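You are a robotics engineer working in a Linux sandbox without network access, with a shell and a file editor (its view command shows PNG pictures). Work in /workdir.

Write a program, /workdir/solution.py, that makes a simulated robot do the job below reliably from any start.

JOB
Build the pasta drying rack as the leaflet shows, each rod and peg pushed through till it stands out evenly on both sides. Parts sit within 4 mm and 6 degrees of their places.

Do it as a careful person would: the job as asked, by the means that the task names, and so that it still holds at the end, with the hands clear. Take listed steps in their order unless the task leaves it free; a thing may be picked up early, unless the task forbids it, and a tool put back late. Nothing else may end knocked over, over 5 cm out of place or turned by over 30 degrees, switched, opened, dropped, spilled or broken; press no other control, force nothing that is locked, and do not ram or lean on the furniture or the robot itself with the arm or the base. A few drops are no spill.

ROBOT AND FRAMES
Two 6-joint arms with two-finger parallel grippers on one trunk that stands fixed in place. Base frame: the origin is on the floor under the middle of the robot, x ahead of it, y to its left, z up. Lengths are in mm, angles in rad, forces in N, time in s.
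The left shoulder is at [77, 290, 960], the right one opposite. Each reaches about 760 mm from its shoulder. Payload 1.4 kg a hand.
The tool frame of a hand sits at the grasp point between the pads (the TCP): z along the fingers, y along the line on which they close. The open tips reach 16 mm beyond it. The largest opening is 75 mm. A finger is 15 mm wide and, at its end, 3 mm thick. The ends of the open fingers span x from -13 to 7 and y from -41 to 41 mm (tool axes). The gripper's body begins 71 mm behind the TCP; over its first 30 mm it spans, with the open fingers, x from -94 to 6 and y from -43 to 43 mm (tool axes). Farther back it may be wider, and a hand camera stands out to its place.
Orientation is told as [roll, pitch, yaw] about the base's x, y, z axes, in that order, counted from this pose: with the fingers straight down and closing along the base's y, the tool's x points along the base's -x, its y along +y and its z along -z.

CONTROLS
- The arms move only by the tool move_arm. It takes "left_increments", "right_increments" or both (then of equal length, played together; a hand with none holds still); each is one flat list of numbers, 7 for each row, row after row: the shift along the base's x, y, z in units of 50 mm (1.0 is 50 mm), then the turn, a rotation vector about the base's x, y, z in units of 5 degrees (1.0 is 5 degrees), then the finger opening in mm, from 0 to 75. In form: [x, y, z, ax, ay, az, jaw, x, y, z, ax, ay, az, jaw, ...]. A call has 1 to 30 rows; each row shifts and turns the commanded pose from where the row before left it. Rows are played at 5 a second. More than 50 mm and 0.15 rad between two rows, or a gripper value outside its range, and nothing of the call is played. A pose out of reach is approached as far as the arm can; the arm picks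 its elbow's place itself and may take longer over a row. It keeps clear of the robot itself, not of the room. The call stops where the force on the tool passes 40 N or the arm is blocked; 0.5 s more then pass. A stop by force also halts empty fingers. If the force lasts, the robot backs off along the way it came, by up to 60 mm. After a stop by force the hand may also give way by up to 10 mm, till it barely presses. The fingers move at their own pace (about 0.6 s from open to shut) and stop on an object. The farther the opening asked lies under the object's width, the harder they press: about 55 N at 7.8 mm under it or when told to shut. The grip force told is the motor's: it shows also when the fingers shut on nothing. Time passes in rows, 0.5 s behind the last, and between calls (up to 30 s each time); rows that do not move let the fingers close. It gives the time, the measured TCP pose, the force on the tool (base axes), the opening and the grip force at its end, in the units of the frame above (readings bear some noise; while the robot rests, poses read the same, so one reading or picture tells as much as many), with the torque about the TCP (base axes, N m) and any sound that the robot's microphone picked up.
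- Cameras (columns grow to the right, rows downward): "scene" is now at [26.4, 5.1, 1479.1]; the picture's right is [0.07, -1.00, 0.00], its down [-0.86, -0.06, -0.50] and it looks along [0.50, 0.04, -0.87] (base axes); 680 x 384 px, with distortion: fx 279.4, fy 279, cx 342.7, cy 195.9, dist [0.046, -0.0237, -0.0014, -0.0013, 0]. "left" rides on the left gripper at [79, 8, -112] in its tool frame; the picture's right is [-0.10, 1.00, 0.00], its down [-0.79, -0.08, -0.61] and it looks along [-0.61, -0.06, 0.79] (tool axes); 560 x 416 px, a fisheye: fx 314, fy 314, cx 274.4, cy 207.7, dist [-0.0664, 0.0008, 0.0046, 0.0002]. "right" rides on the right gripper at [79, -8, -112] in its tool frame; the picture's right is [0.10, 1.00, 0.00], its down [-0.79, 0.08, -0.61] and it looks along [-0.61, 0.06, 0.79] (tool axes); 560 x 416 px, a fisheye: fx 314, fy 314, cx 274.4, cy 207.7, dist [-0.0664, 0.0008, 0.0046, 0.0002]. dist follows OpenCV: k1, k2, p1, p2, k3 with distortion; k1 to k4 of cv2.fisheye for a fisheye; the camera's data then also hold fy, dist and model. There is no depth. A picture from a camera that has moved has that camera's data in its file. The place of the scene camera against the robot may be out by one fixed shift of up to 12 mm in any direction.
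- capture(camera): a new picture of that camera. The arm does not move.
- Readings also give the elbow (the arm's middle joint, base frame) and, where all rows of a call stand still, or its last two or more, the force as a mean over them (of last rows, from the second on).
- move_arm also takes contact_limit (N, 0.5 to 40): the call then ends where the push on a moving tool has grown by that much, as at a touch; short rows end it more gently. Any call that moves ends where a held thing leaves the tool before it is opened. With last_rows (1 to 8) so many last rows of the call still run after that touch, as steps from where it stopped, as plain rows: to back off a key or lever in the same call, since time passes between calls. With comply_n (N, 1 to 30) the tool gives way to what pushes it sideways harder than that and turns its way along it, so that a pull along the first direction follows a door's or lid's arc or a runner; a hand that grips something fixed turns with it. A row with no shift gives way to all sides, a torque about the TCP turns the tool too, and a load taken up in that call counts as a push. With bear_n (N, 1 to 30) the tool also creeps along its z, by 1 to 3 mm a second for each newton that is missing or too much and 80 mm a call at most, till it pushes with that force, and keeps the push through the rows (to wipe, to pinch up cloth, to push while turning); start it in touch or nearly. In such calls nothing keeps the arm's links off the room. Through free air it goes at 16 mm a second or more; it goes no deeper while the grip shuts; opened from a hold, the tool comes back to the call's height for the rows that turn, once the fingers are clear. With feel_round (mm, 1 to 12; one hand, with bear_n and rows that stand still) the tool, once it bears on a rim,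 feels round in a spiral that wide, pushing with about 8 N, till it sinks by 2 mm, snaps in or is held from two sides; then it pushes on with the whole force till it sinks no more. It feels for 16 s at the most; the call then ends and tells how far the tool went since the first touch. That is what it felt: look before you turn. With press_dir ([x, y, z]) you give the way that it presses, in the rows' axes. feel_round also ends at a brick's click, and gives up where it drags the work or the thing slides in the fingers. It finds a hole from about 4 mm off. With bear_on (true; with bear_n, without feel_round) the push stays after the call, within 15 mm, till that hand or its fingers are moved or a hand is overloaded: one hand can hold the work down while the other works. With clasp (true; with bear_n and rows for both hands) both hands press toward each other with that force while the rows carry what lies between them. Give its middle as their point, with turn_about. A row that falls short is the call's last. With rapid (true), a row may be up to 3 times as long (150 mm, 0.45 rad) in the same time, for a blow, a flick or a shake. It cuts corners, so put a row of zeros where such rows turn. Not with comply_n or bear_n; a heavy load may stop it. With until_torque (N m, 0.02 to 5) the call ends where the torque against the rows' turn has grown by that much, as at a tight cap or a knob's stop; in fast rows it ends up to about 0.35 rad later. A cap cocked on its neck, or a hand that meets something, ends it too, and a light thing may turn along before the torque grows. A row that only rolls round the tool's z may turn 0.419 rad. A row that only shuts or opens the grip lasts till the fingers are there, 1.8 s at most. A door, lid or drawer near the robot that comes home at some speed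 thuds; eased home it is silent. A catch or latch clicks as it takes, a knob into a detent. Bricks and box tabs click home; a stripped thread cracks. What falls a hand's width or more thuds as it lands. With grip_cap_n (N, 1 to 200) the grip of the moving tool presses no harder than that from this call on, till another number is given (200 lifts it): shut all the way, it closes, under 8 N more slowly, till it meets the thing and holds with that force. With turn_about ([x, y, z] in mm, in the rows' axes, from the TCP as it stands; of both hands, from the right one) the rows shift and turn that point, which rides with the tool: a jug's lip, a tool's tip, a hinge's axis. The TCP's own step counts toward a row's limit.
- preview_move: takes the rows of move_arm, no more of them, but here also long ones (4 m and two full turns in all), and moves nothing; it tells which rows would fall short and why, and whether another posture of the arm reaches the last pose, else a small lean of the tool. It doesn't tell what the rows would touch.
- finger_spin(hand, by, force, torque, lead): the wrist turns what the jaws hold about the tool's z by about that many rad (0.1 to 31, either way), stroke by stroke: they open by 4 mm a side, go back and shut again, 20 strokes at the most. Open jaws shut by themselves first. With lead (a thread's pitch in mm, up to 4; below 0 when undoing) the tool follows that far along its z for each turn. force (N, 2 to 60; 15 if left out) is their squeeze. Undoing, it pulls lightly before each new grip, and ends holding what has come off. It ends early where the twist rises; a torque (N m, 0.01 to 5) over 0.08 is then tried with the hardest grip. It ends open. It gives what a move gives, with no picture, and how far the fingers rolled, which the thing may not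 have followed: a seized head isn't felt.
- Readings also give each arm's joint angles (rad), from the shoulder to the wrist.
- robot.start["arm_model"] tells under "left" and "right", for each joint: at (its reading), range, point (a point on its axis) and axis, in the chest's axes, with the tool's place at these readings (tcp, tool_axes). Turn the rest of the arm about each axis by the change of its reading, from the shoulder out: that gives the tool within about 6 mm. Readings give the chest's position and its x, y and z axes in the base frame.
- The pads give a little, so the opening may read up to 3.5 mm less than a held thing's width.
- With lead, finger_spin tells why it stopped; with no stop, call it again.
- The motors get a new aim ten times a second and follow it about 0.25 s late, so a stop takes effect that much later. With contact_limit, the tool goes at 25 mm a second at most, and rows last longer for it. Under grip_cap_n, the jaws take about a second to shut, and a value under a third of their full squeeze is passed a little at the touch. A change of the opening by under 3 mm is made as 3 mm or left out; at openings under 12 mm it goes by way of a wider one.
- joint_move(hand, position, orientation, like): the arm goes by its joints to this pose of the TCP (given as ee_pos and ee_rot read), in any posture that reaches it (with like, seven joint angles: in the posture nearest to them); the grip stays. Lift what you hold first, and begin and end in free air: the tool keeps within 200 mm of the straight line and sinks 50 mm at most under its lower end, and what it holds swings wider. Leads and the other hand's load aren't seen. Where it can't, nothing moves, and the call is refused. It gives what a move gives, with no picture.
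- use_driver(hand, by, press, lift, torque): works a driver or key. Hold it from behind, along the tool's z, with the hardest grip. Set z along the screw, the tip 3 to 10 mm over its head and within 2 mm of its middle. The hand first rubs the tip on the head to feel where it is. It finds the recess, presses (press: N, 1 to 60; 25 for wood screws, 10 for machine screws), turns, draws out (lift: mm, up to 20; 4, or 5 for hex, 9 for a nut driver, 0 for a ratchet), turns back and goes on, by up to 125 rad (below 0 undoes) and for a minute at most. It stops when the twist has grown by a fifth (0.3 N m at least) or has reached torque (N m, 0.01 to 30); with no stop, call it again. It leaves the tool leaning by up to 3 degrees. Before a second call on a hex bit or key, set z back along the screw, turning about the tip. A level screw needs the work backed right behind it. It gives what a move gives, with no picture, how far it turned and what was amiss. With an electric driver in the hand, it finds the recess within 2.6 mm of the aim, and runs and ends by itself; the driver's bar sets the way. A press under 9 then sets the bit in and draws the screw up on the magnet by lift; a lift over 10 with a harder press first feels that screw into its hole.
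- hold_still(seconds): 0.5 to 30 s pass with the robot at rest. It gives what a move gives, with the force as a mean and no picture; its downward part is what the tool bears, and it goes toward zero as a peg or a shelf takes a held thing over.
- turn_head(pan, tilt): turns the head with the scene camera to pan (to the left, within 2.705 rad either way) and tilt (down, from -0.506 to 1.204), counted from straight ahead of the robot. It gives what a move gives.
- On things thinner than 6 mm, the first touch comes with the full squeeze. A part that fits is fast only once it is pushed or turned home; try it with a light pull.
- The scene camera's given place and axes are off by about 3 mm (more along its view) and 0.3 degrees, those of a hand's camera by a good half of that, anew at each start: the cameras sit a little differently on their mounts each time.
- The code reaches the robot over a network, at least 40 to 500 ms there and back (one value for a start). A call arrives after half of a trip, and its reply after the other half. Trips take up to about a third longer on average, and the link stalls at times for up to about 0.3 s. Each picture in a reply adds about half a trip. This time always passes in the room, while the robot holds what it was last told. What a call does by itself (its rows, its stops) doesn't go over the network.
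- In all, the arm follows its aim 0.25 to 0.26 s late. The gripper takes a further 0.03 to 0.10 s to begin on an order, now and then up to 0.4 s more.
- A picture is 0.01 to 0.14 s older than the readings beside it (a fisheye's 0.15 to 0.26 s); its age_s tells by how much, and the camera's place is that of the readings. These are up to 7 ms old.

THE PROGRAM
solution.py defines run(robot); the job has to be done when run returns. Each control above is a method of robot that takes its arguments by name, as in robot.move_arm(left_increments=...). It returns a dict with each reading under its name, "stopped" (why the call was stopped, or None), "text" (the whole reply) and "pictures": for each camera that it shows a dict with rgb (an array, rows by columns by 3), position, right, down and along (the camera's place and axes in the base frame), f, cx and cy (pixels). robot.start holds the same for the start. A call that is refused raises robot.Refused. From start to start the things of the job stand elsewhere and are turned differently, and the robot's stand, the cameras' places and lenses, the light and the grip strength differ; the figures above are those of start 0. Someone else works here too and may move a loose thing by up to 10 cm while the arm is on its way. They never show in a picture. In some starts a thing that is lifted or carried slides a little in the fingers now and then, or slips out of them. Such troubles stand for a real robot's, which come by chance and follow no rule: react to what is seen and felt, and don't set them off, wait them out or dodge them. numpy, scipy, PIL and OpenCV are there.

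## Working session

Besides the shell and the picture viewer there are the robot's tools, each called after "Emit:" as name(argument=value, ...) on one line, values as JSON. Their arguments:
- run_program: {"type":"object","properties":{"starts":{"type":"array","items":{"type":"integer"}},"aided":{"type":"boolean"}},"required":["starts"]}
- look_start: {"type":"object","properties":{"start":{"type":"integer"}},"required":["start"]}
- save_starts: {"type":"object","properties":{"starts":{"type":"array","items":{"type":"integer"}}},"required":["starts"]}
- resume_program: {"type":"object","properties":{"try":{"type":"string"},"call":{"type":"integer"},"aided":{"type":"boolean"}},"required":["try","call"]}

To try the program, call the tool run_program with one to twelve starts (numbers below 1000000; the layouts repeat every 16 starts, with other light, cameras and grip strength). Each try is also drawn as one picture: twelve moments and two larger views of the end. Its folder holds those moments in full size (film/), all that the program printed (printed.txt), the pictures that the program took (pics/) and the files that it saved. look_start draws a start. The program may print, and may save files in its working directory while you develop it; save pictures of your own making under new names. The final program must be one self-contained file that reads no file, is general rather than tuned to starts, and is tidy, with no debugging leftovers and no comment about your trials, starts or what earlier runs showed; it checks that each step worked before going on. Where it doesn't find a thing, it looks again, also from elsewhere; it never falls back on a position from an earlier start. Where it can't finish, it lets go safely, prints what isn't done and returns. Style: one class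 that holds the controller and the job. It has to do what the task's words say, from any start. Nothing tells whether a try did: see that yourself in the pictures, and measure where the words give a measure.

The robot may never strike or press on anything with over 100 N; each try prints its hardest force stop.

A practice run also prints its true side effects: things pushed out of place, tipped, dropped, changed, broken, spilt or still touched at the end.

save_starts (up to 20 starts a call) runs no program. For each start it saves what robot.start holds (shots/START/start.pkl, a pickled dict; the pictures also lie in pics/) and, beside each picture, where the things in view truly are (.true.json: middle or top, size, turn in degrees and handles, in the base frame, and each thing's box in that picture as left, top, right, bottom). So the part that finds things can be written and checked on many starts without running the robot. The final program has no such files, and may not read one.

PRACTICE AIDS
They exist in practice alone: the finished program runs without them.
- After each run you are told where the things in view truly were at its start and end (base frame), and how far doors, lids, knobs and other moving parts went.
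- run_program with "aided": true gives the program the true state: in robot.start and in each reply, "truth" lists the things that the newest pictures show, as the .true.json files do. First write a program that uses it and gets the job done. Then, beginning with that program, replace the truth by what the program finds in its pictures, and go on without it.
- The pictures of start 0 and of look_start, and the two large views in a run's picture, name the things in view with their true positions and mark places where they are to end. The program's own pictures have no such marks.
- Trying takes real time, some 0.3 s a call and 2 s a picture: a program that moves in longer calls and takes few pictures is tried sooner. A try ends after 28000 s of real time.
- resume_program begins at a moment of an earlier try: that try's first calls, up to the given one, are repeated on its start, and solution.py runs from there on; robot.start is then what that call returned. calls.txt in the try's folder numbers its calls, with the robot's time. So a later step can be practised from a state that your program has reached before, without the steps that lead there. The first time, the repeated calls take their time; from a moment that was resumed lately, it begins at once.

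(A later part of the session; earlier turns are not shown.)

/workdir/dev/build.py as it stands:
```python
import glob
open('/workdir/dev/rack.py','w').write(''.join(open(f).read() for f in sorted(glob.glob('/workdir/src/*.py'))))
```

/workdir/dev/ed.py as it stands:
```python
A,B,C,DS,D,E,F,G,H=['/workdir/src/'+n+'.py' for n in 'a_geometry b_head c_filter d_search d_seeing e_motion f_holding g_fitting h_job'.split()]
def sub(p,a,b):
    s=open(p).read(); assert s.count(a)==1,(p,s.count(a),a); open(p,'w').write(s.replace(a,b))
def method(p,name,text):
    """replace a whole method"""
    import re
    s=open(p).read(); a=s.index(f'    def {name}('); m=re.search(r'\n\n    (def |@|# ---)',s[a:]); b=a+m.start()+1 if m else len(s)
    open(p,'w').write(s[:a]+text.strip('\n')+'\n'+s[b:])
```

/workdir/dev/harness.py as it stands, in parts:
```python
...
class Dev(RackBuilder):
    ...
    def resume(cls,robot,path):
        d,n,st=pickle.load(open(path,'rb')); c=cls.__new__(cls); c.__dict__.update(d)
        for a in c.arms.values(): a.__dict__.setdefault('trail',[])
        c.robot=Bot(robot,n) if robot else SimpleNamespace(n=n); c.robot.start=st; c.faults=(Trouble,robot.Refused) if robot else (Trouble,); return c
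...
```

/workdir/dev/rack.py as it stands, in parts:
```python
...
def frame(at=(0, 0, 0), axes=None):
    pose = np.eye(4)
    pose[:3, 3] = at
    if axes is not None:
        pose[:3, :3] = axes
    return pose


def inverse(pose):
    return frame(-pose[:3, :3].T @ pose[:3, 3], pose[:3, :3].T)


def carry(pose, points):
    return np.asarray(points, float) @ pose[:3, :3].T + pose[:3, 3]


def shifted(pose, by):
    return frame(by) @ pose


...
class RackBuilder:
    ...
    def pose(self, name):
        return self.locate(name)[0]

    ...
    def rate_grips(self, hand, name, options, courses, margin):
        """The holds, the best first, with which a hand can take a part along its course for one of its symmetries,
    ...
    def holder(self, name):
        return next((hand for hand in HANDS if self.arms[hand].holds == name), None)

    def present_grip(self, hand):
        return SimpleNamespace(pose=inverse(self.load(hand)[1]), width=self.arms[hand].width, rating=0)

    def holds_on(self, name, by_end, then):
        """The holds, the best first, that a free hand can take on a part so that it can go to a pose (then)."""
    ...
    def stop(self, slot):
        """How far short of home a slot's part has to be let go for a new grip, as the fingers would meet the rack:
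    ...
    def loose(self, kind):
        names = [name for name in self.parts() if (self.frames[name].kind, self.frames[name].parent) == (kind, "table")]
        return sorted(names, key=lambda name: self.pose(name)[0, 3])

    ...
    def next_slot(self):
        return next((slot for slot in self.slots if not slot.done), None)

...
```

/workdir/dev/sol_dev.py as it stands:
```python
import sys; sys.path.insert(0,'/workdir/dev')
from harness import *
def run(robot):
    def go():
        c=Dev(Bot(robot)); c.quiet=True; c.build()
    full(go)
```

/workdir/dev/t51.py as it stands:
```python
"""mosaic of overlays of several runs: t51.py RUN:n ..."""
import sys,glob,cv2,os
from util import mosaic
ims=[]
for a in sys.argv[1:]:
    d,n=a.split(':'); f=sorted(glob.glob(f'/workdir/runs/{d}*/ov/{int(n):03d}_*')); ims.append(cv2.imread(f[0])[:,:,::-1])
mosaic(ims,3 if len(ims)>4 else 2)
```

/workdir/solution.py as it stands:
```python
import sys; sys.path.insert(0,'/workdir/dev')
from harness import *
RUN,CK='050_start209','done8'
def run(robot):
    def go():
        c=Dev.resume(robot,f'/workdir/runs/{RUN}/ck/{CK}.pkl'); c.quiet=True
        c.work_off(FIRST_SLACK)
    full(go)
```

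Emit:
resume_program(try="050_start209", call=548)

```text
start 209: the program ran to its end; ended at 1336 s after 61 calls; force stops 0; side effects: none; picture: runs/051_start209/film.png
truly, at the start (base frame, mm): rack base middle [517.0, -121.0, 751.0], turned -104.0 degrees; top beam middle [450.0, 41.0, 754.0], turned 92.0 degrees; upright middle [502.0, 140.0, 751.0], turned 10.0 degrees; locking peg middle [619.0, -314.0, 761.0], turned -89.0 degrees; upright middle [507.0, 271.0, 751.0], turned -16.0 degrees; locking peg middle [659.0, -313.0, 761.0], turned -89.0 degrees; drying rod middle [334.0, -431.0, 762.0], turned -80.0 degrees; drying rod middle [372.0, -424.0, 762.0], turned -80.0 degrees; drying rod middle [409.0, -417.0, 762.0], turned -80.0 degrees; drying rod middle [447.0, -411.0, 762.0], turned -80.0 degrees; drying rod middle [484.0, -404.0, 762.0], turned -80.0 degrees; rod rest middle [409.0, -417.0, 751.0], turned -80.0 degrees
truly, at the end (base frame, mm): rack base middle [517.0, -122.0, 751.0], turned -104.0 degrees; top beam middle [517.0, -121.0, 946.0], turned 76.0 degrees; upright middle [626.0, -148.0, 864.0], turned -104.0 degrees; locking peg middle [626.0, -147.0, 966.0], turned -101.0 degrees; upright middle [408.0, -95.0, 864.0], turned -104.0 degrees; locking peg middle [408.0, -94.0, 966.0], turned -103.0 degrees; drying rod middle [591.0, -140.0, 945.0], turned -103.0 degrees; drying rod middle [554.0, -131.0, 945.0], turned -103.0 degrees; drying rod middle [517.0, -122.0, 945.0], turned -103.0 degrees; drying rod middle [480.0, -113.0, 945.0], turned -104.0 degrees; drying rod middle [444.0, -104.0, 945.0], turned -103.0 degrees; rod rest middle [409.0, -417.0, 751.0], turned -80.0 degrees; peg rest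 middle [644.0, -314.0, 750.0], turned -89.0 degrees; leaflet middle [807.0, -38.0, 873.0], turned -88.0 degrees
real 107 s
```

```bash
cd /workdir/runs/051_start209; cut -c1-170 log.txt | head -50; cp /workdir/dev/sol_dev.py /workdir/solution.py
```

```text
[548] tip rod 0 [  58.02 -143.01 -185.93] [ 0.55 -0.1  23.53] [0.75 0.73 0.55]
[557] slide rod 0 2.166666666666659 [307.46 335.43] [-3.94  7.67] False
[557] grasp rod 0 25 [ 0.89 -3.01  1.25]
[558] grasp rod 0 0 [-0.46  3.95 -1.82]
[559] grasp rod 0 0 [ 1.16 -0.68  0.32]
[560] closed rod 0 10.5
[567] see left bae:0.73/350 bem:0.94/597 up0:0.73/205 ro0:0.78/236 ro2:0.64/160 ro3:0.75/257 ro4:0.63/112 pe1:0.43/101
[567] sight ['rod 0', 'beam'] [] [1.49 1.85 1.04]
[569] slide rod 0 2.166666666666659 [225.04 227.97] [ 0.72 12.34] False
[569] see left bae:0.69/59 bem:0.86/656 up0:0.61/139 ro0:0.80/323 ro3:0.76/330 pe1:0.47/111
[569] sight ['rod 0', 'beam'] [] [1.4  1.55 0.71]
[571] see left bem:0.93/588 up0:0.68/229 ro0:0.78/132 ro1:0.67/74 ro2:0.64/74 ro4:0.68/75
[571] sight ['rod 0', 'beam'] [] [1.24 1.48 0.63]
[573] see left bem:0.93/587 up0:0.66/235 ro1:0.69/74 ro2:0.79/74 ro4:0.70/75
[574] tip rod 0 [ 0.14 -4.9   0.84] [-0.13 -0.22  0.09] [1.55 1.74 0.93]
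[576] sight ['rod 0', 'beam'] [] [0.93 1.62 0.47]
[578] see left bem:0.88/734 up0:0.80/322 ro2:0.78/267 pe1:0.36/57
[578] sight ['rod 0', 'beam'] [] [0.81 1.6  0.35]
[580] see left bem:0.88/955 up0:0.85/475 up1:0.76/179 ro0:0.77/79 ro4:0.76/177 pe0:0.39/51
[580] sight ['rod 0', 'beam'] [] [0.8  1.6  0.33]
[580] tip rod 0 [-1.59 -5.18  0.17] [-0.16 -0.1   0.16] [0.8  1.6  0.33]
[582] see left bem:0.89/961 up0:0.81/468 up1:0.71/169 ro0:0.75/79 pe0:0.49/54
[583] tip rod 0 [ 0.42 -3.39 -2.05] [ 0.17 -0.1  -0.65] [1.15 1.67 0.52]
[585] see left bem:0.87/956 up0:0.89/470 up1:0.75/175 ro0:0.78/81 ro4:0.70/176 pe0:0.50/51
[586] tip rod 0 [-0.48  4.62  0.49] [-0.41  0.16  0.56] [1.28 1.62 0.55]
[588] see left bem:0.88/956 up0:0.84/474 up1:0.66/175 ro0:0.78/77 ro4:0.76/174 pe0:0.45/51
[589] tip rod 0 [-1.18 14.28 -0.32] [ 0.13  0.75 -0.17] [1.02 1.72 0.71]
[592] see left bem:0.89/941 up0:0.83/474 up1:0.72/175 ro4:0.78/174 pe0:0.44/51
[593] slide rod 0 10.833333333333337 [283.35 295.55] [-3.65  0.  ] False
[593] see right ro3:0.55/69
[593] tip rod 0 [ 0.06 48.45  0.12] [-0.14 -0.17  0.4 ] [0.37 1.32 0.3 ]
[593] drive 101.79182096148884 0.0 101.54694554508181 [-0.16  0.06 -0.42]
[595] slide rod 0 2.166666666666659 [106.41 116.61] [0.4  4.08] False
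[595] see left bem:0.90/919 up0:0.80/464 up1:0.68/172 ro4:0.77/174 pe0:0.49/51
[596] slide rod 0 12.999999999999996 [288.7  312.41] [-3.65  0.  ] False
[596] tip rod 0 [ 1.04 83.48  0.08] [ 0.23  0.51 -0.6 ] [0.34 1.29 0.22]
[596] drive 67.69796369672122 -0.17141279148491861 66.51830205631396 [-0.19  0.08  1.2 ]
[598] see left bem:0.87/923 up0:0.81/401 up1:0.65/164 ro1:0.73/133 ro4:0.71/175 pe0:0.53/55
[599] slide rod 0 2.166666666666659 [273.49 296.35] [-1.21  3.69] False
[599] see right bae:0.37/122
[599] tip rod 0 [  1.81 107.32   2.9 ] [ 1.79  0.13 -0.91] [0.39 0.78 0.2 ]
[599] drive 33.25915102815698 -0.9971759397700012 42.678815092006005 [-1.87  0.47  3.5 ]
[601] see left bem:0.90/922 up0:0.77/367 up1:0.71/167 ro4:0.76/174 pe0:0.52/52
[602] see right ro2:0.68/332 ro3:0.73/333
[602] tip rod 0 [ -0.6  136.88  -1.32] [-0.83  0.69  0.48] [0.34 0.42 0.21]
[602] drive 21.339407546003002 5.596588904924317 13.117238870116424 [-1.27  0.21  2.73]
[604] see left bem:0.88/921 up0:0.73/364 up1:0.74/172 ro4:0.75/173 pe0:0.57/52
[605] see right bae:1.00/408 up1:0.79/298 ro2:0.70/329 ro3:0.69/313
[605] tip rod 0 [ -0.84 150.31  -1.48] [-0.7   0.36  0.58] [0.34 0.35 0.2 ]
[605] drive 0.0 -0.15892916819628766 -0.3065330650206306 [-1.03  0.08  2.11]
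```

```bash
cd /workdir; cat src/f_holding.py
```

```text
    # ---------------------------------------------------------------- taking and handing over

    def grip_options(self, kind, by_end):
        """The grips that keep the gripper's body off the part. The more troubles a step had, the more chance rates them."""
        options, skin = grips(kind, by_end), np.c_[SHAPES[kind].skin, np.zeros(len(SHAPES[kind].skin))]
        bodies = {width: self.body("left", width + PLAY[kind]) for width in {grip.width for grip in options}}
        for grip in options:
            grip.rating += self.random.normal(0, self.next_slot().troubles)
        return [grip for grip in options if self.body_clearance(bodies[grip.width], grip.pose, skin, 6) > 4.5]

    def rate_grips(self, hand, name, options, courses, margin):
        """The holds, the best first, with which a hand can take a part along its course for one of its symmetries,
        and get in and out at the end. A wrist on the other arm's side rates low."""
        kind, holds, obstacles = self.frames[name].kind, [], self.obstacles([name])
        obstacles = obstacles[cdist(obstacles[:, :3], courses[0, -1:, :3, 3])[:, 0] < 420]
        obstacles = np.r_[obstacles, [(*arm_root(OTHER[hand]) + up * EZ, SHOULDER_ROOM) for up in range(0, 270, 50)]]
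        bodies, twins = {width: self.body(hand, width + PLAY[kind]) for width in {grip.width for grip in options}}, symmetries(kind)
        for grip in options:
            poses, best = courses @ grip.pose, Hold(-np.inf, hand, grip, None)
            joints, room = self.joints_for(hand, np.concatenate([poses, poses[:, -1:] @ frame(-45 * EZ)], 1))
            room = np.where(np.abs(np.diff(joints, axis=1)).max((1, 2)) < 1, room.min(1), 0)
            for way in np.argsort(-room)[:(room > 5 + min(margin, 3)).sum()]:
                across = (courses[way, -1, 1, 3] - carry(poses[way, -1], -170 * EZ)[1]) * np.sign(arm_root(hand)[1])
                rating, least = grip.rating - 150 / room[way] - max(across, 0) / 25, 12.0
                for step in np.roll(joints[way, ::-1], -1, 0):
                    if least < margin or rating + least <= best.rating + 0.5:
                        break
                    least = self.clearance(hand, step, bodies[grip.width], obstacles, least)
                if least >= margin and rating + least > best.rating + 0.5:
                    best = Hold(rating + least, hand, grip, twins[way])
            holds += [best] if best.twin is not None else []
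        return sorted(holds, key=lambda hold: -hold.rating)

    def find_meeting(self, name, giver, given, taken, spare):
        """A pose of a part in the air at which both hands' grips can be had, and the symmetry for the taker's."""
        kind, taker, count = self.frames[name].kind, OTHER[giver], 1500
        giving, taking = self.body(giver, given.width + PLAY[kind]), self.body(taker, taken.width + 2 * PLAY[kind])
        meetings, apart = [], spare + (9 if kind == "peg" else 20)
        for symmetry in symmetries(kind)[::3 if kind in ROUND else 1]:
            grip = symmetry @ taken.pose
            points = np.c_[carry(given.pose, giving.points), np.zeros(len(giving.points))]
            if min(self.body_clearance(taking, grip @ frame(-back * EZ), points, 40) for back in (0, 40)) < apart:
                continue
            poses = np.tile(np.eye(4), (count, 1, 1))
            poses[:, :3, :3] = Rotation.random(count, self.random).as_matrix()
            poses[:, :3, 3] = self.random.uniform((330, -130, 900), (520, 130, 1060), (count, 3))
            reached = [self.joints_for(hand, poses @ tool @ frame(-back * EZ))
                       for hand, tool in ((giver, given.pose), (taker, grip)) for back in (0, 55)]
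            room = np.min([room for _, room in reached], 0)
            meetings += [(room[k], poses[k], symmetry, reached[0][0][k], reached[2][0][k]) for k in np.nonzero(room > 20)[0]]
        if not meetings:
            return None
        loaded, obstacles = self.body(giver, given.width, (kind, inverse(given.pose))), self.obstacles([name])
        for _, pose, symmetry, first, second in sorted(meetings, key=lambda meeting: meeting[1][2, 3] / 6 - meeting[0])[:40]:
            crowd = np.r_[obstacles, self.arm_points(giver, first, giving)]
            if self.clearance(giver, first, loaded, obstacles) > 35 and self.clearance(taker, second, taking, obstacles) > 35 \
                    and self.clearance(taker, second, taking, crowd) > apart - 2:
                return pose, symmetry
        return None

    def find_hand_over(self, name, giver, given, holds, spare=0.0):
        """The first of the other hand's holds that it can get from the giver, and the pose of the part for that."""
        for hold in holds[:50]:
            meeting = self.find_meeting(name, giver, given, hold.grip, spare)
            if meeting:
                return hold._replace(twin=meeting[1]), meeting[0]
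        return None

    def holder(self, name):
        return next((hand for hand in HANDS if self.arms[hand].holds == name), None)

    def present_grip(self, hand):
        return SimpleNamespace(pose=inverse(self.load(hand)[1]), width=self.arms[hand].width, rating=0)

    def holds_on(self, name, by_end, then):
        """The holds, the best first, that a free hand can take on a part so that it can go to a pose (then)."""
        kind = self.frames[name].kind
        options, courses = self.grip_options(kind, by_end), np.stack([then @ symmetries(kind), self.pose(name) @ symmetries(kind)], 1)
        for margin in (2.5, 0.0):
            holds = [hold for hand in HANDS for hold in self.rate_grips(hand, name, options, courses, margin)]
            if holds:
                return sorted(holds, key=lambda hold: -hold.rating)
        raise Lost([name], "cannot be taken")

    def take(self, name, hold):
        self.attach(name, self.frames[name].parent, hold.twin)
        self.park(OTHER[hold.hand])
        self.grasp(hold.hand, name, hold.grip)
        return hold.hand

    def grip_pose(self, name, grip):
        """The tool's pose for a grip. At a rod or peg that hangs askew in its hole the pads stand square to the hole,
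        so that they swing it into line as they close."""
        entry, tool = self.frames[name], self.pose(name) @ grip.pose
        if entry.kind not in ROUND or entry.parent in ("table", *HANDS):
            return tool
        axis = self.pose(entry.parent)[:3, 1]
        pivot = carry(self.pose(name), np.clip(inverse(entry.pose)[1, 3], -ROUND[entry.kind][1], ROUND[entry.kind][1]) * EY)
        return frame(pivot, turn(np.cross(axis, tool[:3, 1]) * (axis @ tool[:3, 1]))) @ shifted(tool, -pivot)

    def grasp(self, hand, name, grip):
        """Closes a hand on a part, after a look at it with the fingers as wide open as there is room for."""
        arm, entry, start = self.arms[hand], self.frames[name], self.grip_pose(name, grip) @ frame(-50 * EZ)
        narrow = min(grip.width + PLAY[entry.kind] * (1 if entry.parent == "table" else 2), 75)
        joints, obstacles = self.joints_for(hand, start)[0], self.obstacles()
        wide = max([narrow] + [gap for gap in (45, 60, 75) if self.clearance(hand, joints, self.body(hand, gap), obstacles) > 8])
        self.set_jaw(hand, min(wide, arm.jaw))
        self.travel(hand, start)
        self.set_jaw(hand, wide)
        self.allow_move(name, 0.7)
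        self.expect(hand, name)
        self.set_jaw(hand, narrow)
        for back, learn in ((25, 1), (0, 0.7), (0, 0.5), (0, 0.5), (0, 0.5)):
            goal = self.grip_pose(name, grip) @ frame(-back * EZ)
            if self.stroke(hand, goal, goal[:3, 2], 22 if back else 32, learn):
                raise Trouble(f"the fingers ran into something at the {name}")
            if back:
                self.expect(hand, name)
            miss = offset(inverse(goal) @ self.pose(hand))
            self.note("grasp", name, back, miss[:3])
            if not back and np.abs(miss[:3]).max() > 12:
                raise Lost([name], "cannot be reached")
            if not back and (np.abs(miss[:3]) < (3, 2, 2)).all():
                break
        self.set_jaw(hand, 0)
        self.note("closed", name, arm.gap)
        if not grip.width - 4.5 < arm.gap < grip.width + 2:
            raise Lost([name], "cannot be felt")
        arm.holds, arm.width = name, grip.width
        self.seat_in_hand(hand)

    def seat_in_hand(self, hand):
        """Tells the filter that a part lies flat between the pads, and that it may have slid along them."""
        name = self.arms[hand].holds
        kind, pose = self.load(hand)
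        across = pose[:3, np.abs(pose[1, :3]).argmax()]
        axes = turn(np.cross(across * np.sign(across[1]), EY)) @ pose[:3, :3]
        self.add_frame(name, hand, frame(swivelled(pose, axes)[:3, 3] * (1, 0, 1), axes), np.zeros(6), kind)
        self.allow_slip(hand, 1.0)

    def allow_slip(self, hand, size):
        name = self.arms[hand].holds
        kind, pose = self.load(hand)
        across = np.abs(pose[1, :3]) > 0.7
        spread = size * np.r_[np.where(across, 0.3, 2.0), np.where(across, 2.0, 0.3)]
        if self.arms[hand].squeeze == LIGHT_GRIP:
            spread[3:] = 4 * size
        spread[4] *= kind not in ROUND
        self.loosen(name, spread, about=carry(inverse(pose), PINCH))

    def check_hold(self, hand):
        arm = self.arms[hand]
        if arm.gap < arm.width - 5:
            raise Trouble(f"the {arm.holds} slipped out of the fingers")

    def release(self, hand, parent):
        """Opens a hand and draws it back. Gives what it held, which now rides on another frame."""
        arm = self.arms[hand]
        name, arm.holds = arm.holds, None
        if self.frames[name].parent == hand:
            self.attach(name, parent)
        self.withdraw(hand, arm.width + PLAY[self.frames[name].kind])
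        return name

    def withdraw(self, hand, jaw):
        """Opens a hand and draws it back as far as there is room, then opens it wider if that takes the fingers clear."""
        self.set_jaw(hand, jaw)
        obstacles = self.obstacles()

        def room(back, gap, enough):
            joints = self.joints_for(hand, self.pose(hand) @ frame(-back * EZ))[0]
            return self.clearance(hand, joints, self.body(hand, gap), obstacles, enough)

        self.line(hand, self.pose(hand) @ frame(-max((45, 30, 15), key=lambda back: room(back, jaw, 2)) * EZ), 10, 0.6)
        self.set_jaw(hand, max((jaw, (jaw + 75) / 2, 75), key=lambda gap: room(0, gap, 17) // 2))

    def lay_down(self, hand):
        """Puts what a hand holds on a bare place of the table, where it has to be found anew."""
        arm, (kind, load) = self.arms[hand], self.load(hand)
        self.park(*HANDS)
        picture = self.robot.capture(camera="scene")["pictures"]["scene"]
        places, colours = top_view(picture, self.pose("scene camera"), TABLE_Z, 5.0, *WORK_AREA)
        bare, twins = places[binary_erosion(warmth(colours) < -0.05, iterations=4)], symmetries(kind)
        body, obstacles = self.body(hand, arm.width + PLAY[kind]), self.obstacles([arm.holds], OTHER[hand])
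        for place, need in zip(self.random.choice(bare, 30000), np.linspace(45, 5, 30000)):
            axes, middle, _ = LIES[kind][-1 if kind in ROUND else self.random.integers(2)]
            pose = frame(place + (middle + 1) * EZ, turn(self.random.uniform(0, 2 * np.pi) * EZ) @ axes) @ self.random.choice(twins)
            tools = np.array([shifted(pose, 60 * EZ), pose]) @ inverse(load)
            joints, room = self.joints_for(hand, tools)
            if room.min() > need and self.clearance(hand, joints[1], body, obstacles) > 2 \
                    and cdist(carry(pose, SHAPES[kind].skin[::5])[:, :2], bare[:, :2]).min(1).max() < 5:
                self.travel(hand, tools[0])
                self.line(hand, tools[1], 6)
                return self.forget(self.release(hand, "table"))
        raise Trouble(f"there is no room to lay the {arm.holds} down")

    def hand_over(self, name, hold, pose):
        giver = self.holder(name)
        self.travel(giver, self.tool_for(giver, pose))
        self.check_hold(giver)
        self.attach(name, giver, hold.twin)
        self.grasp(hold.hand, name, hold.grip)
        self.release(giver, hold.hand)
        self.check_hold(hold.hand)
        self.park(giver)
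```

```bash
cd /workdir/dev; python t51.py 051_start209:573 051_start209:574 051_start209:582 051_start209:583
```

```text
(no output)
```

View /workdir/pics/m.png

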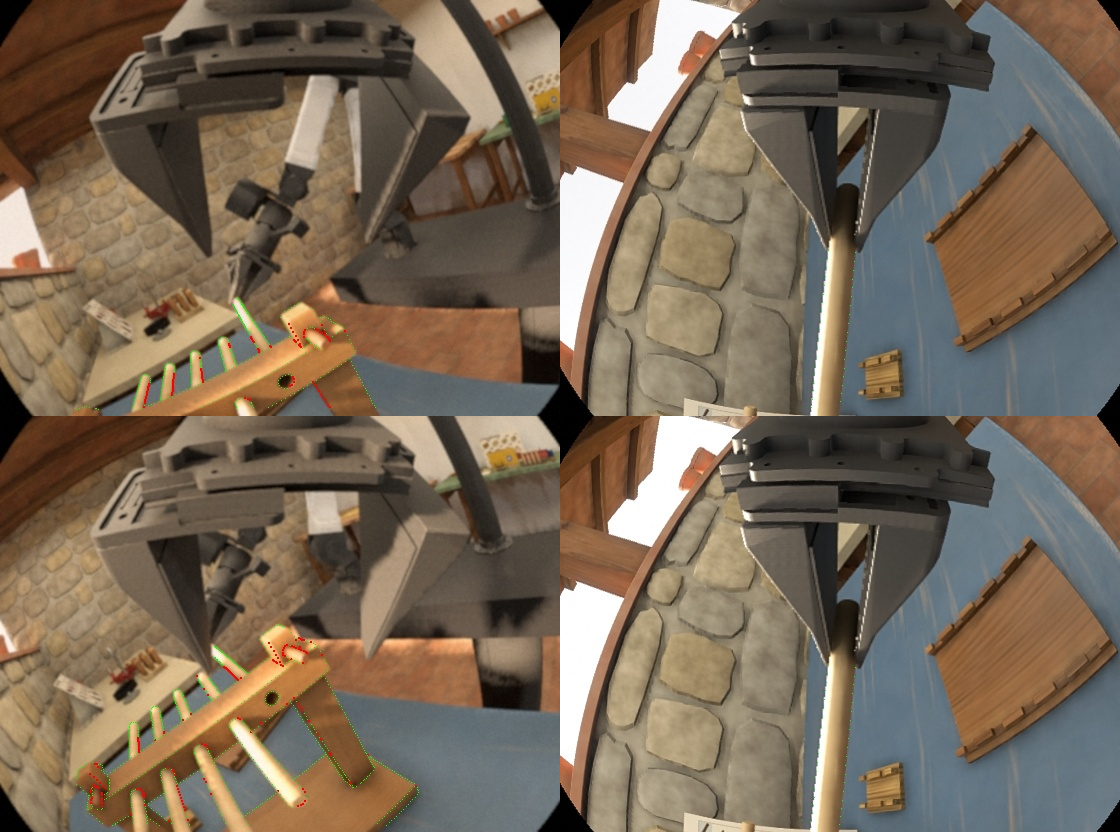

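```bash
cd /workdir; grep -n "^def grips" -A48 src/a_geometry.py
```

```text
413:def grips(kind, by_end=False):
414-    """Ways to hold a part, but for its symmetries: the tool's pose in its axes, the width gripped, a rating.
415-    The pads cross the part's long axis at a place, lean along it, and reach past it by a depth."""
416-    if kind == "upright":
417-        sides = [(EX, -EY, EZ, 36, (7, 16)), (EY, -EX, EZ, 22, (14, 22))]
418-        angles, places = range(-60, 61, 15), (-65, -35, -5, 25, 50)
419-    elif kind == "beam":
420-        sides = [(EY, -EZ, EX, 40, (9,)), (EZ, EY, EX, 28, (16,))]
421-        angles, places = range(-60, 61, 10), range(-75, 76, 25)
422-    elif kind == "rod":
423-        sides, angles, places = [(EX, -EZ, EY, 12, (9, 5))], range(-45, 46, 15), (-50, -105)
424-    else:
425-        sides = [(EX, -EZ, EY, 10, (8, 5))]
426-        angles, places = (range(-40, 41, 10), (-29, -32)) if by_end else (range(-50, 51, 10), (-3, 1))
427-    found = []
428-    for (close, into, along, width, depths), angle, place, flip in product(sides, angles, places, (1, -1)):
429-        cos, sin = np.cos(angle * DEG), np.sin(angle * DEG)
430-        toward = cos * into + sin * along
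431-        for depth in depths:
432-            uncovered = max(15 - depth / max(abs(sin), 0.01), 0) / cos
433-            at = (place + np.sign(sin) * uncovered / 2) * along + ((depth - 7.5 * abs(sin)) / cos - 16) * toward
434-            axes = np.c_[np.cross(flip * close, toward), flip * close, toward]
435-            rating = depth / (1.5 if kind in ROUND else 4) - abs(place) / (10 if kind == "beam" else 25) - (angle / 30) ** 2
436-            found.append(SimpleNamespace(pose=frame(at, axes), width=width, rating=rating))
437-    return found
438-
439-
440-def swivelled(load, axes):
441-    """The pose in the tool's axes of a held part, turned between the pads to other axes."""
442-    return frame(PINCH - axes @ carry(inverse(load), PINCH), axes)
443-
444-
445-def symmetries(kind):
446-    rolls = np.arange(0, 360, 10) * DEG if kind in ROUND else [0]
447-    return np.array([frame(axes=turn(EZ * half) @ turn(EY * roll)) for half in (0, np.pi) for roll in rolls])
448-
449-
450-def nearest_twin(kind, pose):
451-    """The symmetry of a part that is nearest to a pose."""
452-    twin = frame(axes=turn(EZ * (np.pi if pose[1, 1] < 0 else 0)))
453-    rest = inverse(twin) @ pose
454-    return twin @ frame(axes=turn(EY * np.arctan2(rest[0, 2], rest[0, 0]) * (kind in ROUND)))
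455-
456-
457-def parking_pose(hand):
458-    """Out of the way and out of the head camera's view of the kit."""
459-    return frame((300, 480 if hand == "left" else -480, 1020), tool_axes(0, 10 * DEG))
460-
461-
```

```bash
cd /workdir/dev; export OMP_NUM_THREADS=1 OPENBLAS_NUM_THREADS=1; cat > t59.py <<'EOF'
"""tip direction in the holding camera against the doubt in enter"""
import sys,io,contextlib
from harness import *
with contextlib.redirect_stdout(io.StringIO()):
    import t58
for kind in ('rod','peg','upright'):
  out=[]
  for r in t58.rows:
    if not r['part'].startswith(kind): continue
    try: c=Dev.resume(None,f"/workdir/runs/{r['run']}/ck/see{r['at']}.pkl")
    except Exception as e: continue
    h=c.holder(r['part'])
    if not h: continue
    tip=carry(inverse(c.pose(h+' camera'))@c.pose(r['part']),SEATS[kind].tips[0])
    g=c.present_grip(h).pose
    lat=[0,1] if kind=='upright' else [0,2]
    D=np.median(np.array(r['d'])[:,3:][:,lat].max(1))
    out.append((np.degrees(np.arctan2(tip[1],tip[2])),D,len(r['d']),h,r['run'],g[1,3]))
  out.sort()
  a=np.array([o[:3] for o in out])
  print(kind)
  for lo,hi in ((-180,-90),(-90,-40),(-40,0),(0,20),(20,30),(30,37),(37,50),(50,180)):
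    m=(a[:,0]>=lo)&(a[:,0]<hi)
    if m.any(): print('  ',lo,hi,m.sum(),'doubt',np.round(np.percentile(a[m,1],[0,50,100]),2),'n',np.round(a[m,2].mean(),1),a[m,2].max())
EOF
python t59.py 044 045 050
```

```text
rod
   -180 -90 30 doubt [0.64 0.94 1.47] n 4.9 9.0
   -90 -40 72 doubt [0.24 0.72 2.66] n 5.3 21.0
   0 20 7 doubt [0.46 0.5  1.11] n 5.3 11.0
   20 30 27 doubt [0.38 0.48 0.6 ] n 5.0 9.0
peg
   -40 0 39 doubt [0.25 0.45 0.56] n 6.0 11.0
   0 20 30 doubt [0.32 0.42 0.57] n 7.5 19.0
upright
   -90 -40 48 doubt [0.28 0.42 1.21] n 6.0 18.0
   0 20 2 doubt [0.23 0.24 0.25] n 4.0 4.0
```

```bash
cd /workdir/dev; export OMP_NUM_THREADS=1 OPENBLAS_NUM_THREADS=1; nproc; cat > t60.py <<'EOF'
"""best rod plans with the tip in / out of the holding camera's view"""
import sys,glob
from harness import *
from multiprocessing import Pool
def one(a):
    run,k=a
    try: c=Dev.resume(None,f'/workdir/runs/{run}/ck/done{k}.pkl')
    except Exception: return ''
    c.note=lambda *w:None
    slot=c.next_slot()
    if slot.done or c.frames[slot.part or 'base'].parent!='table' or not slot.part:
        pass
    slots=[s for s in c.slots if not s.done]
    slot=slots[0]
    if slot.kind!='rod' or not c.loose('rod'): return ''
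    slot.part=c.loose('rod')[0]
    name, pose, courses = slot.part, c.pose(slot.part), c.courses(slot, c.stop(slot))
    holds = c.holds_on(name, False, shifted(pose, 50 * EZ))
    plans = [(f.rating, h) for h in holds for f in c.rate_grips(h.hand, name, [h.grip], courses, MARGIN['rod'])]
    s=f'{run} {k}:'
    for side in (-1,1):
        P=[(r+h.rating,r,h) for r,h in plans if np.sign(carry(inverse(h.grip.pose),130*EY)[0])==side]
        if P:
            t,r,h=max(P,key=lambda p:p[0]); tip=carry(inverse(c.frames[h.hand+' camera'].pose)@inverse(h.grip.pose),130*EY)
            s+=f'  | {t:5.1f} fit {r:5.1f} {h.hand[0]} at {h.grip.pose[1,3]:4.0f} view {np.degrees(np.arctan2(tip[1],tip[2])):4.0f}'
        else: s+='  |  none'
    return s
runs=[os.path.basename(d) for d in sorted(glob.glob('/workdir/runs/050*'))]
with Pool(4) as p:
    for s in p.imap(one,[(r,k) for r in runs for k in (4,6,8)]):
        if s: print(s)
EOF
time python t60.py
```

```text
1
050_start200 4:  |  17.2 fit   9.2 r at -105 view   31  |  27.5 fit  13.0 r at  -52 view  -67
050_start200 6:  |  16.3 fit   9.4 r at  -53 view   18  |  22.8 fit  11.1 r at -107 view  -76
050_start200 8:  |  13.3 fit  11.0 r at -107 view   21  |  21.1 fit  10.2 r at -105 view  -90
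050_start201 4:  |  17.8 fit  13.1 r at  -55 view   10  |  26.5 fit  12.0 r at  -52 view  -66
050_start201 6:  |  16.6 fit  11.7 r at -105 view   31  |  20.5 fit  10.4 r at -107 view  -76
050_start201 8:  |  14.7 fit  11.6 r at -107 view   21  |  18.2 fit   8.8 r at -105 view  -89
050_start202 4:  |  18.2 fit  12.1 r at  -55 view   10  |  27.7 fit  13.2 r at  -52 view  -68
050_start202 6:  |  15.0 fit   9.1 r at  -53 view   18  |  23.1 fit  11.0 r at -105 view  -91
050_start202 8:  |  10.0 fit   8.6 r at -105 view   32  |  21.1 fit  10.9 r at -105 view  -91
050_start203 4:  |  25.7 fit  12.5 r at  -55 view   10  |  24.7 fit  11.4 r at  -52 view  -67
050_start203 6:  |  21.4 fit  10.7 r at -107 view   21  |  21.6 fit   9.9 r at -107 view  -77
050_start203 8:  |  22.5 fit  11.9 r at -107 view   21  |  21.6 fit  10.0 r at -107 view  -77
050_start204 4:  |  21.3 fit  10.0 r at -105 view   31  |  28.1 fit  13.7 r at  -52 view  -67
050_start204 6:  |  17.9 fit   9.4 r at  -52 view   18  |  22.8 fit  13.4 r at  -50 view  -77
050_start204 8:  |  14.9 fit   8.7 r at -105 view   31  |  24.4 fit  11.9 r at -105 view  -90
050_start205 4:  |  24.3 fit  11.8 r at  -55 view   10  |  27.0 fit  12.9 r at  -52 view  -66
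050_start205 6:  |  21.0 fit  11.2 r at -107 view   21  |  22.8 fit  10.7 r at -107 view  -76
050_start205 8:  |  20.1 fit  11.0 r at -107 view   21  |  22.7 fit  10.5 r at -105 view  -90
050_start206 4:  |  24.7 fit  13.6 r at  -55 view   10  |  23.7 fit  10.8 r at  -55 view  -57
050_start206 6:  |  21.6 fit  12.2 r at -107 view   21  |  18.7 fit   8.7 r at -110 view  -65
050_start206 8:  |  21.5 fit  12.1 r at -107 view   21  |  14.8 fit   4.8 r at -110 view  -65
050_start207 4:  |  24.2 fit  12.1 l at  -55 view   10  |  24.9 fit  10.4 r at  -52 view  -66
050_start207 6:  |  20.1 fit  11.4 r at -107 view   22  |  20.3 fit  10.4 r at -110 view  -64
050_start207 8:  |  20.0 fit  12.3 r at -107 view   22  |  20.4 fit   9.9 r at -107 view  -76
050_start208 4:  |  24.0 fit  12.2 l at  -55 view   10  |  26.3 fit  11.8 r at  -52 view  -68
050_start208 6:  |  20.5 fit  11.8 r at -107 view   22  |  20.9 fit   8.7 r at -107 view  -77
050_start208 8:  |  21.1 fit  12.1 r at -107 view   22  |  22.5 fit  10.1 r at -105 view  -91
050_start209 4:  |  20.1 fit  13.1 r at  -55 view   10  |  26.0 fit  11.7 r at  -52 view  -67
050_start209 6:  |  17.2 fit  10.5 r at  -53 view   18  |  20.4 fit  10.1 r at -107 view  -77
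050_start209 8:  |  14.1 fit  11.5 r at -107 view   21  |  16.7 fit   9.1 r at -107 view  -77
050_start210 4:  |  19.2 fit   9.8 r at  -52 view   19  |  27.3 fit  12.9 r at  -52 view  -67
050_start210 6:  |  16.5 fit  10.3 r at  -53 view   18  |  23.4 fit  10.7 r at -105 view  -90
050_start210 8:  |  12.9 fit   8.1 r at  -52 view   19  |  22.8 fit  10.5 r at -105 view  -90
050_start211 4:  |  24.2 fit  13.6 r at  -55 view   10  |  -1.1 fit  -1.2 r at  -56 view  -47
050_start211 6:  |  22.3 fit  11.9 r at -107 view   21  |   7.4 fit   8.9 l at  -46 view -102
050_start211 8:  |  22.2 fit  11.8 r at -107 view   21  |  none
real	0m31.687s
user	1m0.745s
sys	0m0.813s
```

```bash
cd /workdir/dev; export OMP_NUM_THREADS=1 OPENBLAS_NUM_THREADS=1; cat > e9.py <<'EOF'
from ed import *
sub(A,'''            found.append(SimpleNamespace(pose=frame(at, axes), width=width, rating=rating))
''','''            sees_tip = kind == "rod" and axes[1, 0] < 0  # with the hand's own camera
            found.append(SimpleNamespace(pose=frame(at, axes), width=width, rating=rating + 2 * sees_tip))
''')
EOF
python e9.py; python build.py; python t60.py | cut -c1-110 | tail -12; cp sol_dev.py ../solution.py
```

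```text
050_start208 4:  |  28.0 fit  14.2 l at  -55 view   10  |  26.3 fit  11.8 r at  -52 view  -68
050_start208 6:  |  24.5 fit  13.8 r at -107 view   22  |  20.9 fit   8.7 r at -107 view  -77
050_start208 8:  |  25.1 fit  14.1 r at -107 view   22  |  22.5 fit  10.1 r at -105 view  -91
050_start209 4:  |  24.1 fit  15.1 r at  -55 view   10  |  26.0 fit  11.7 r at  -52 view  -67
050_start209 6:  |  21.2 fit  12.5 r at  -53 view   18  |  20.4 fit  10.1 r at -107 view  -77
050_start209 8:  |  18.1 fit  13.5 r at -107 view   21  |  16.7 fit   9.1 r at -107 view  -77
050_start210 4:  |  23.2 fit  11.8 r at  -52 view   19  |  27.3 fit  12.9 r at  -52 view  -67
050_start210 6:  |  20.5 fit  12.3 r at  -53 view   18  |  23.4 fit  10.7 r at -105 view  -90
050_start210 8:  |  16.9 fit  10.1 r at  -52 view   19  |  22.8 fit  10.5 r at -105 view  -90
050_start211 4:  |  28.2 fit  15.6 r at  -55 view   10  |  -1.1 fit  -1.2 r at  -56 view  -47
050_start211 6:  |  26.3 fit  13.9 r at -107 view   21  |   7.4 fit   8.9 l at  -46 view -102
050_start211 8:  |  26.2 fit  13.8 r at -107 view   21  |  none
```

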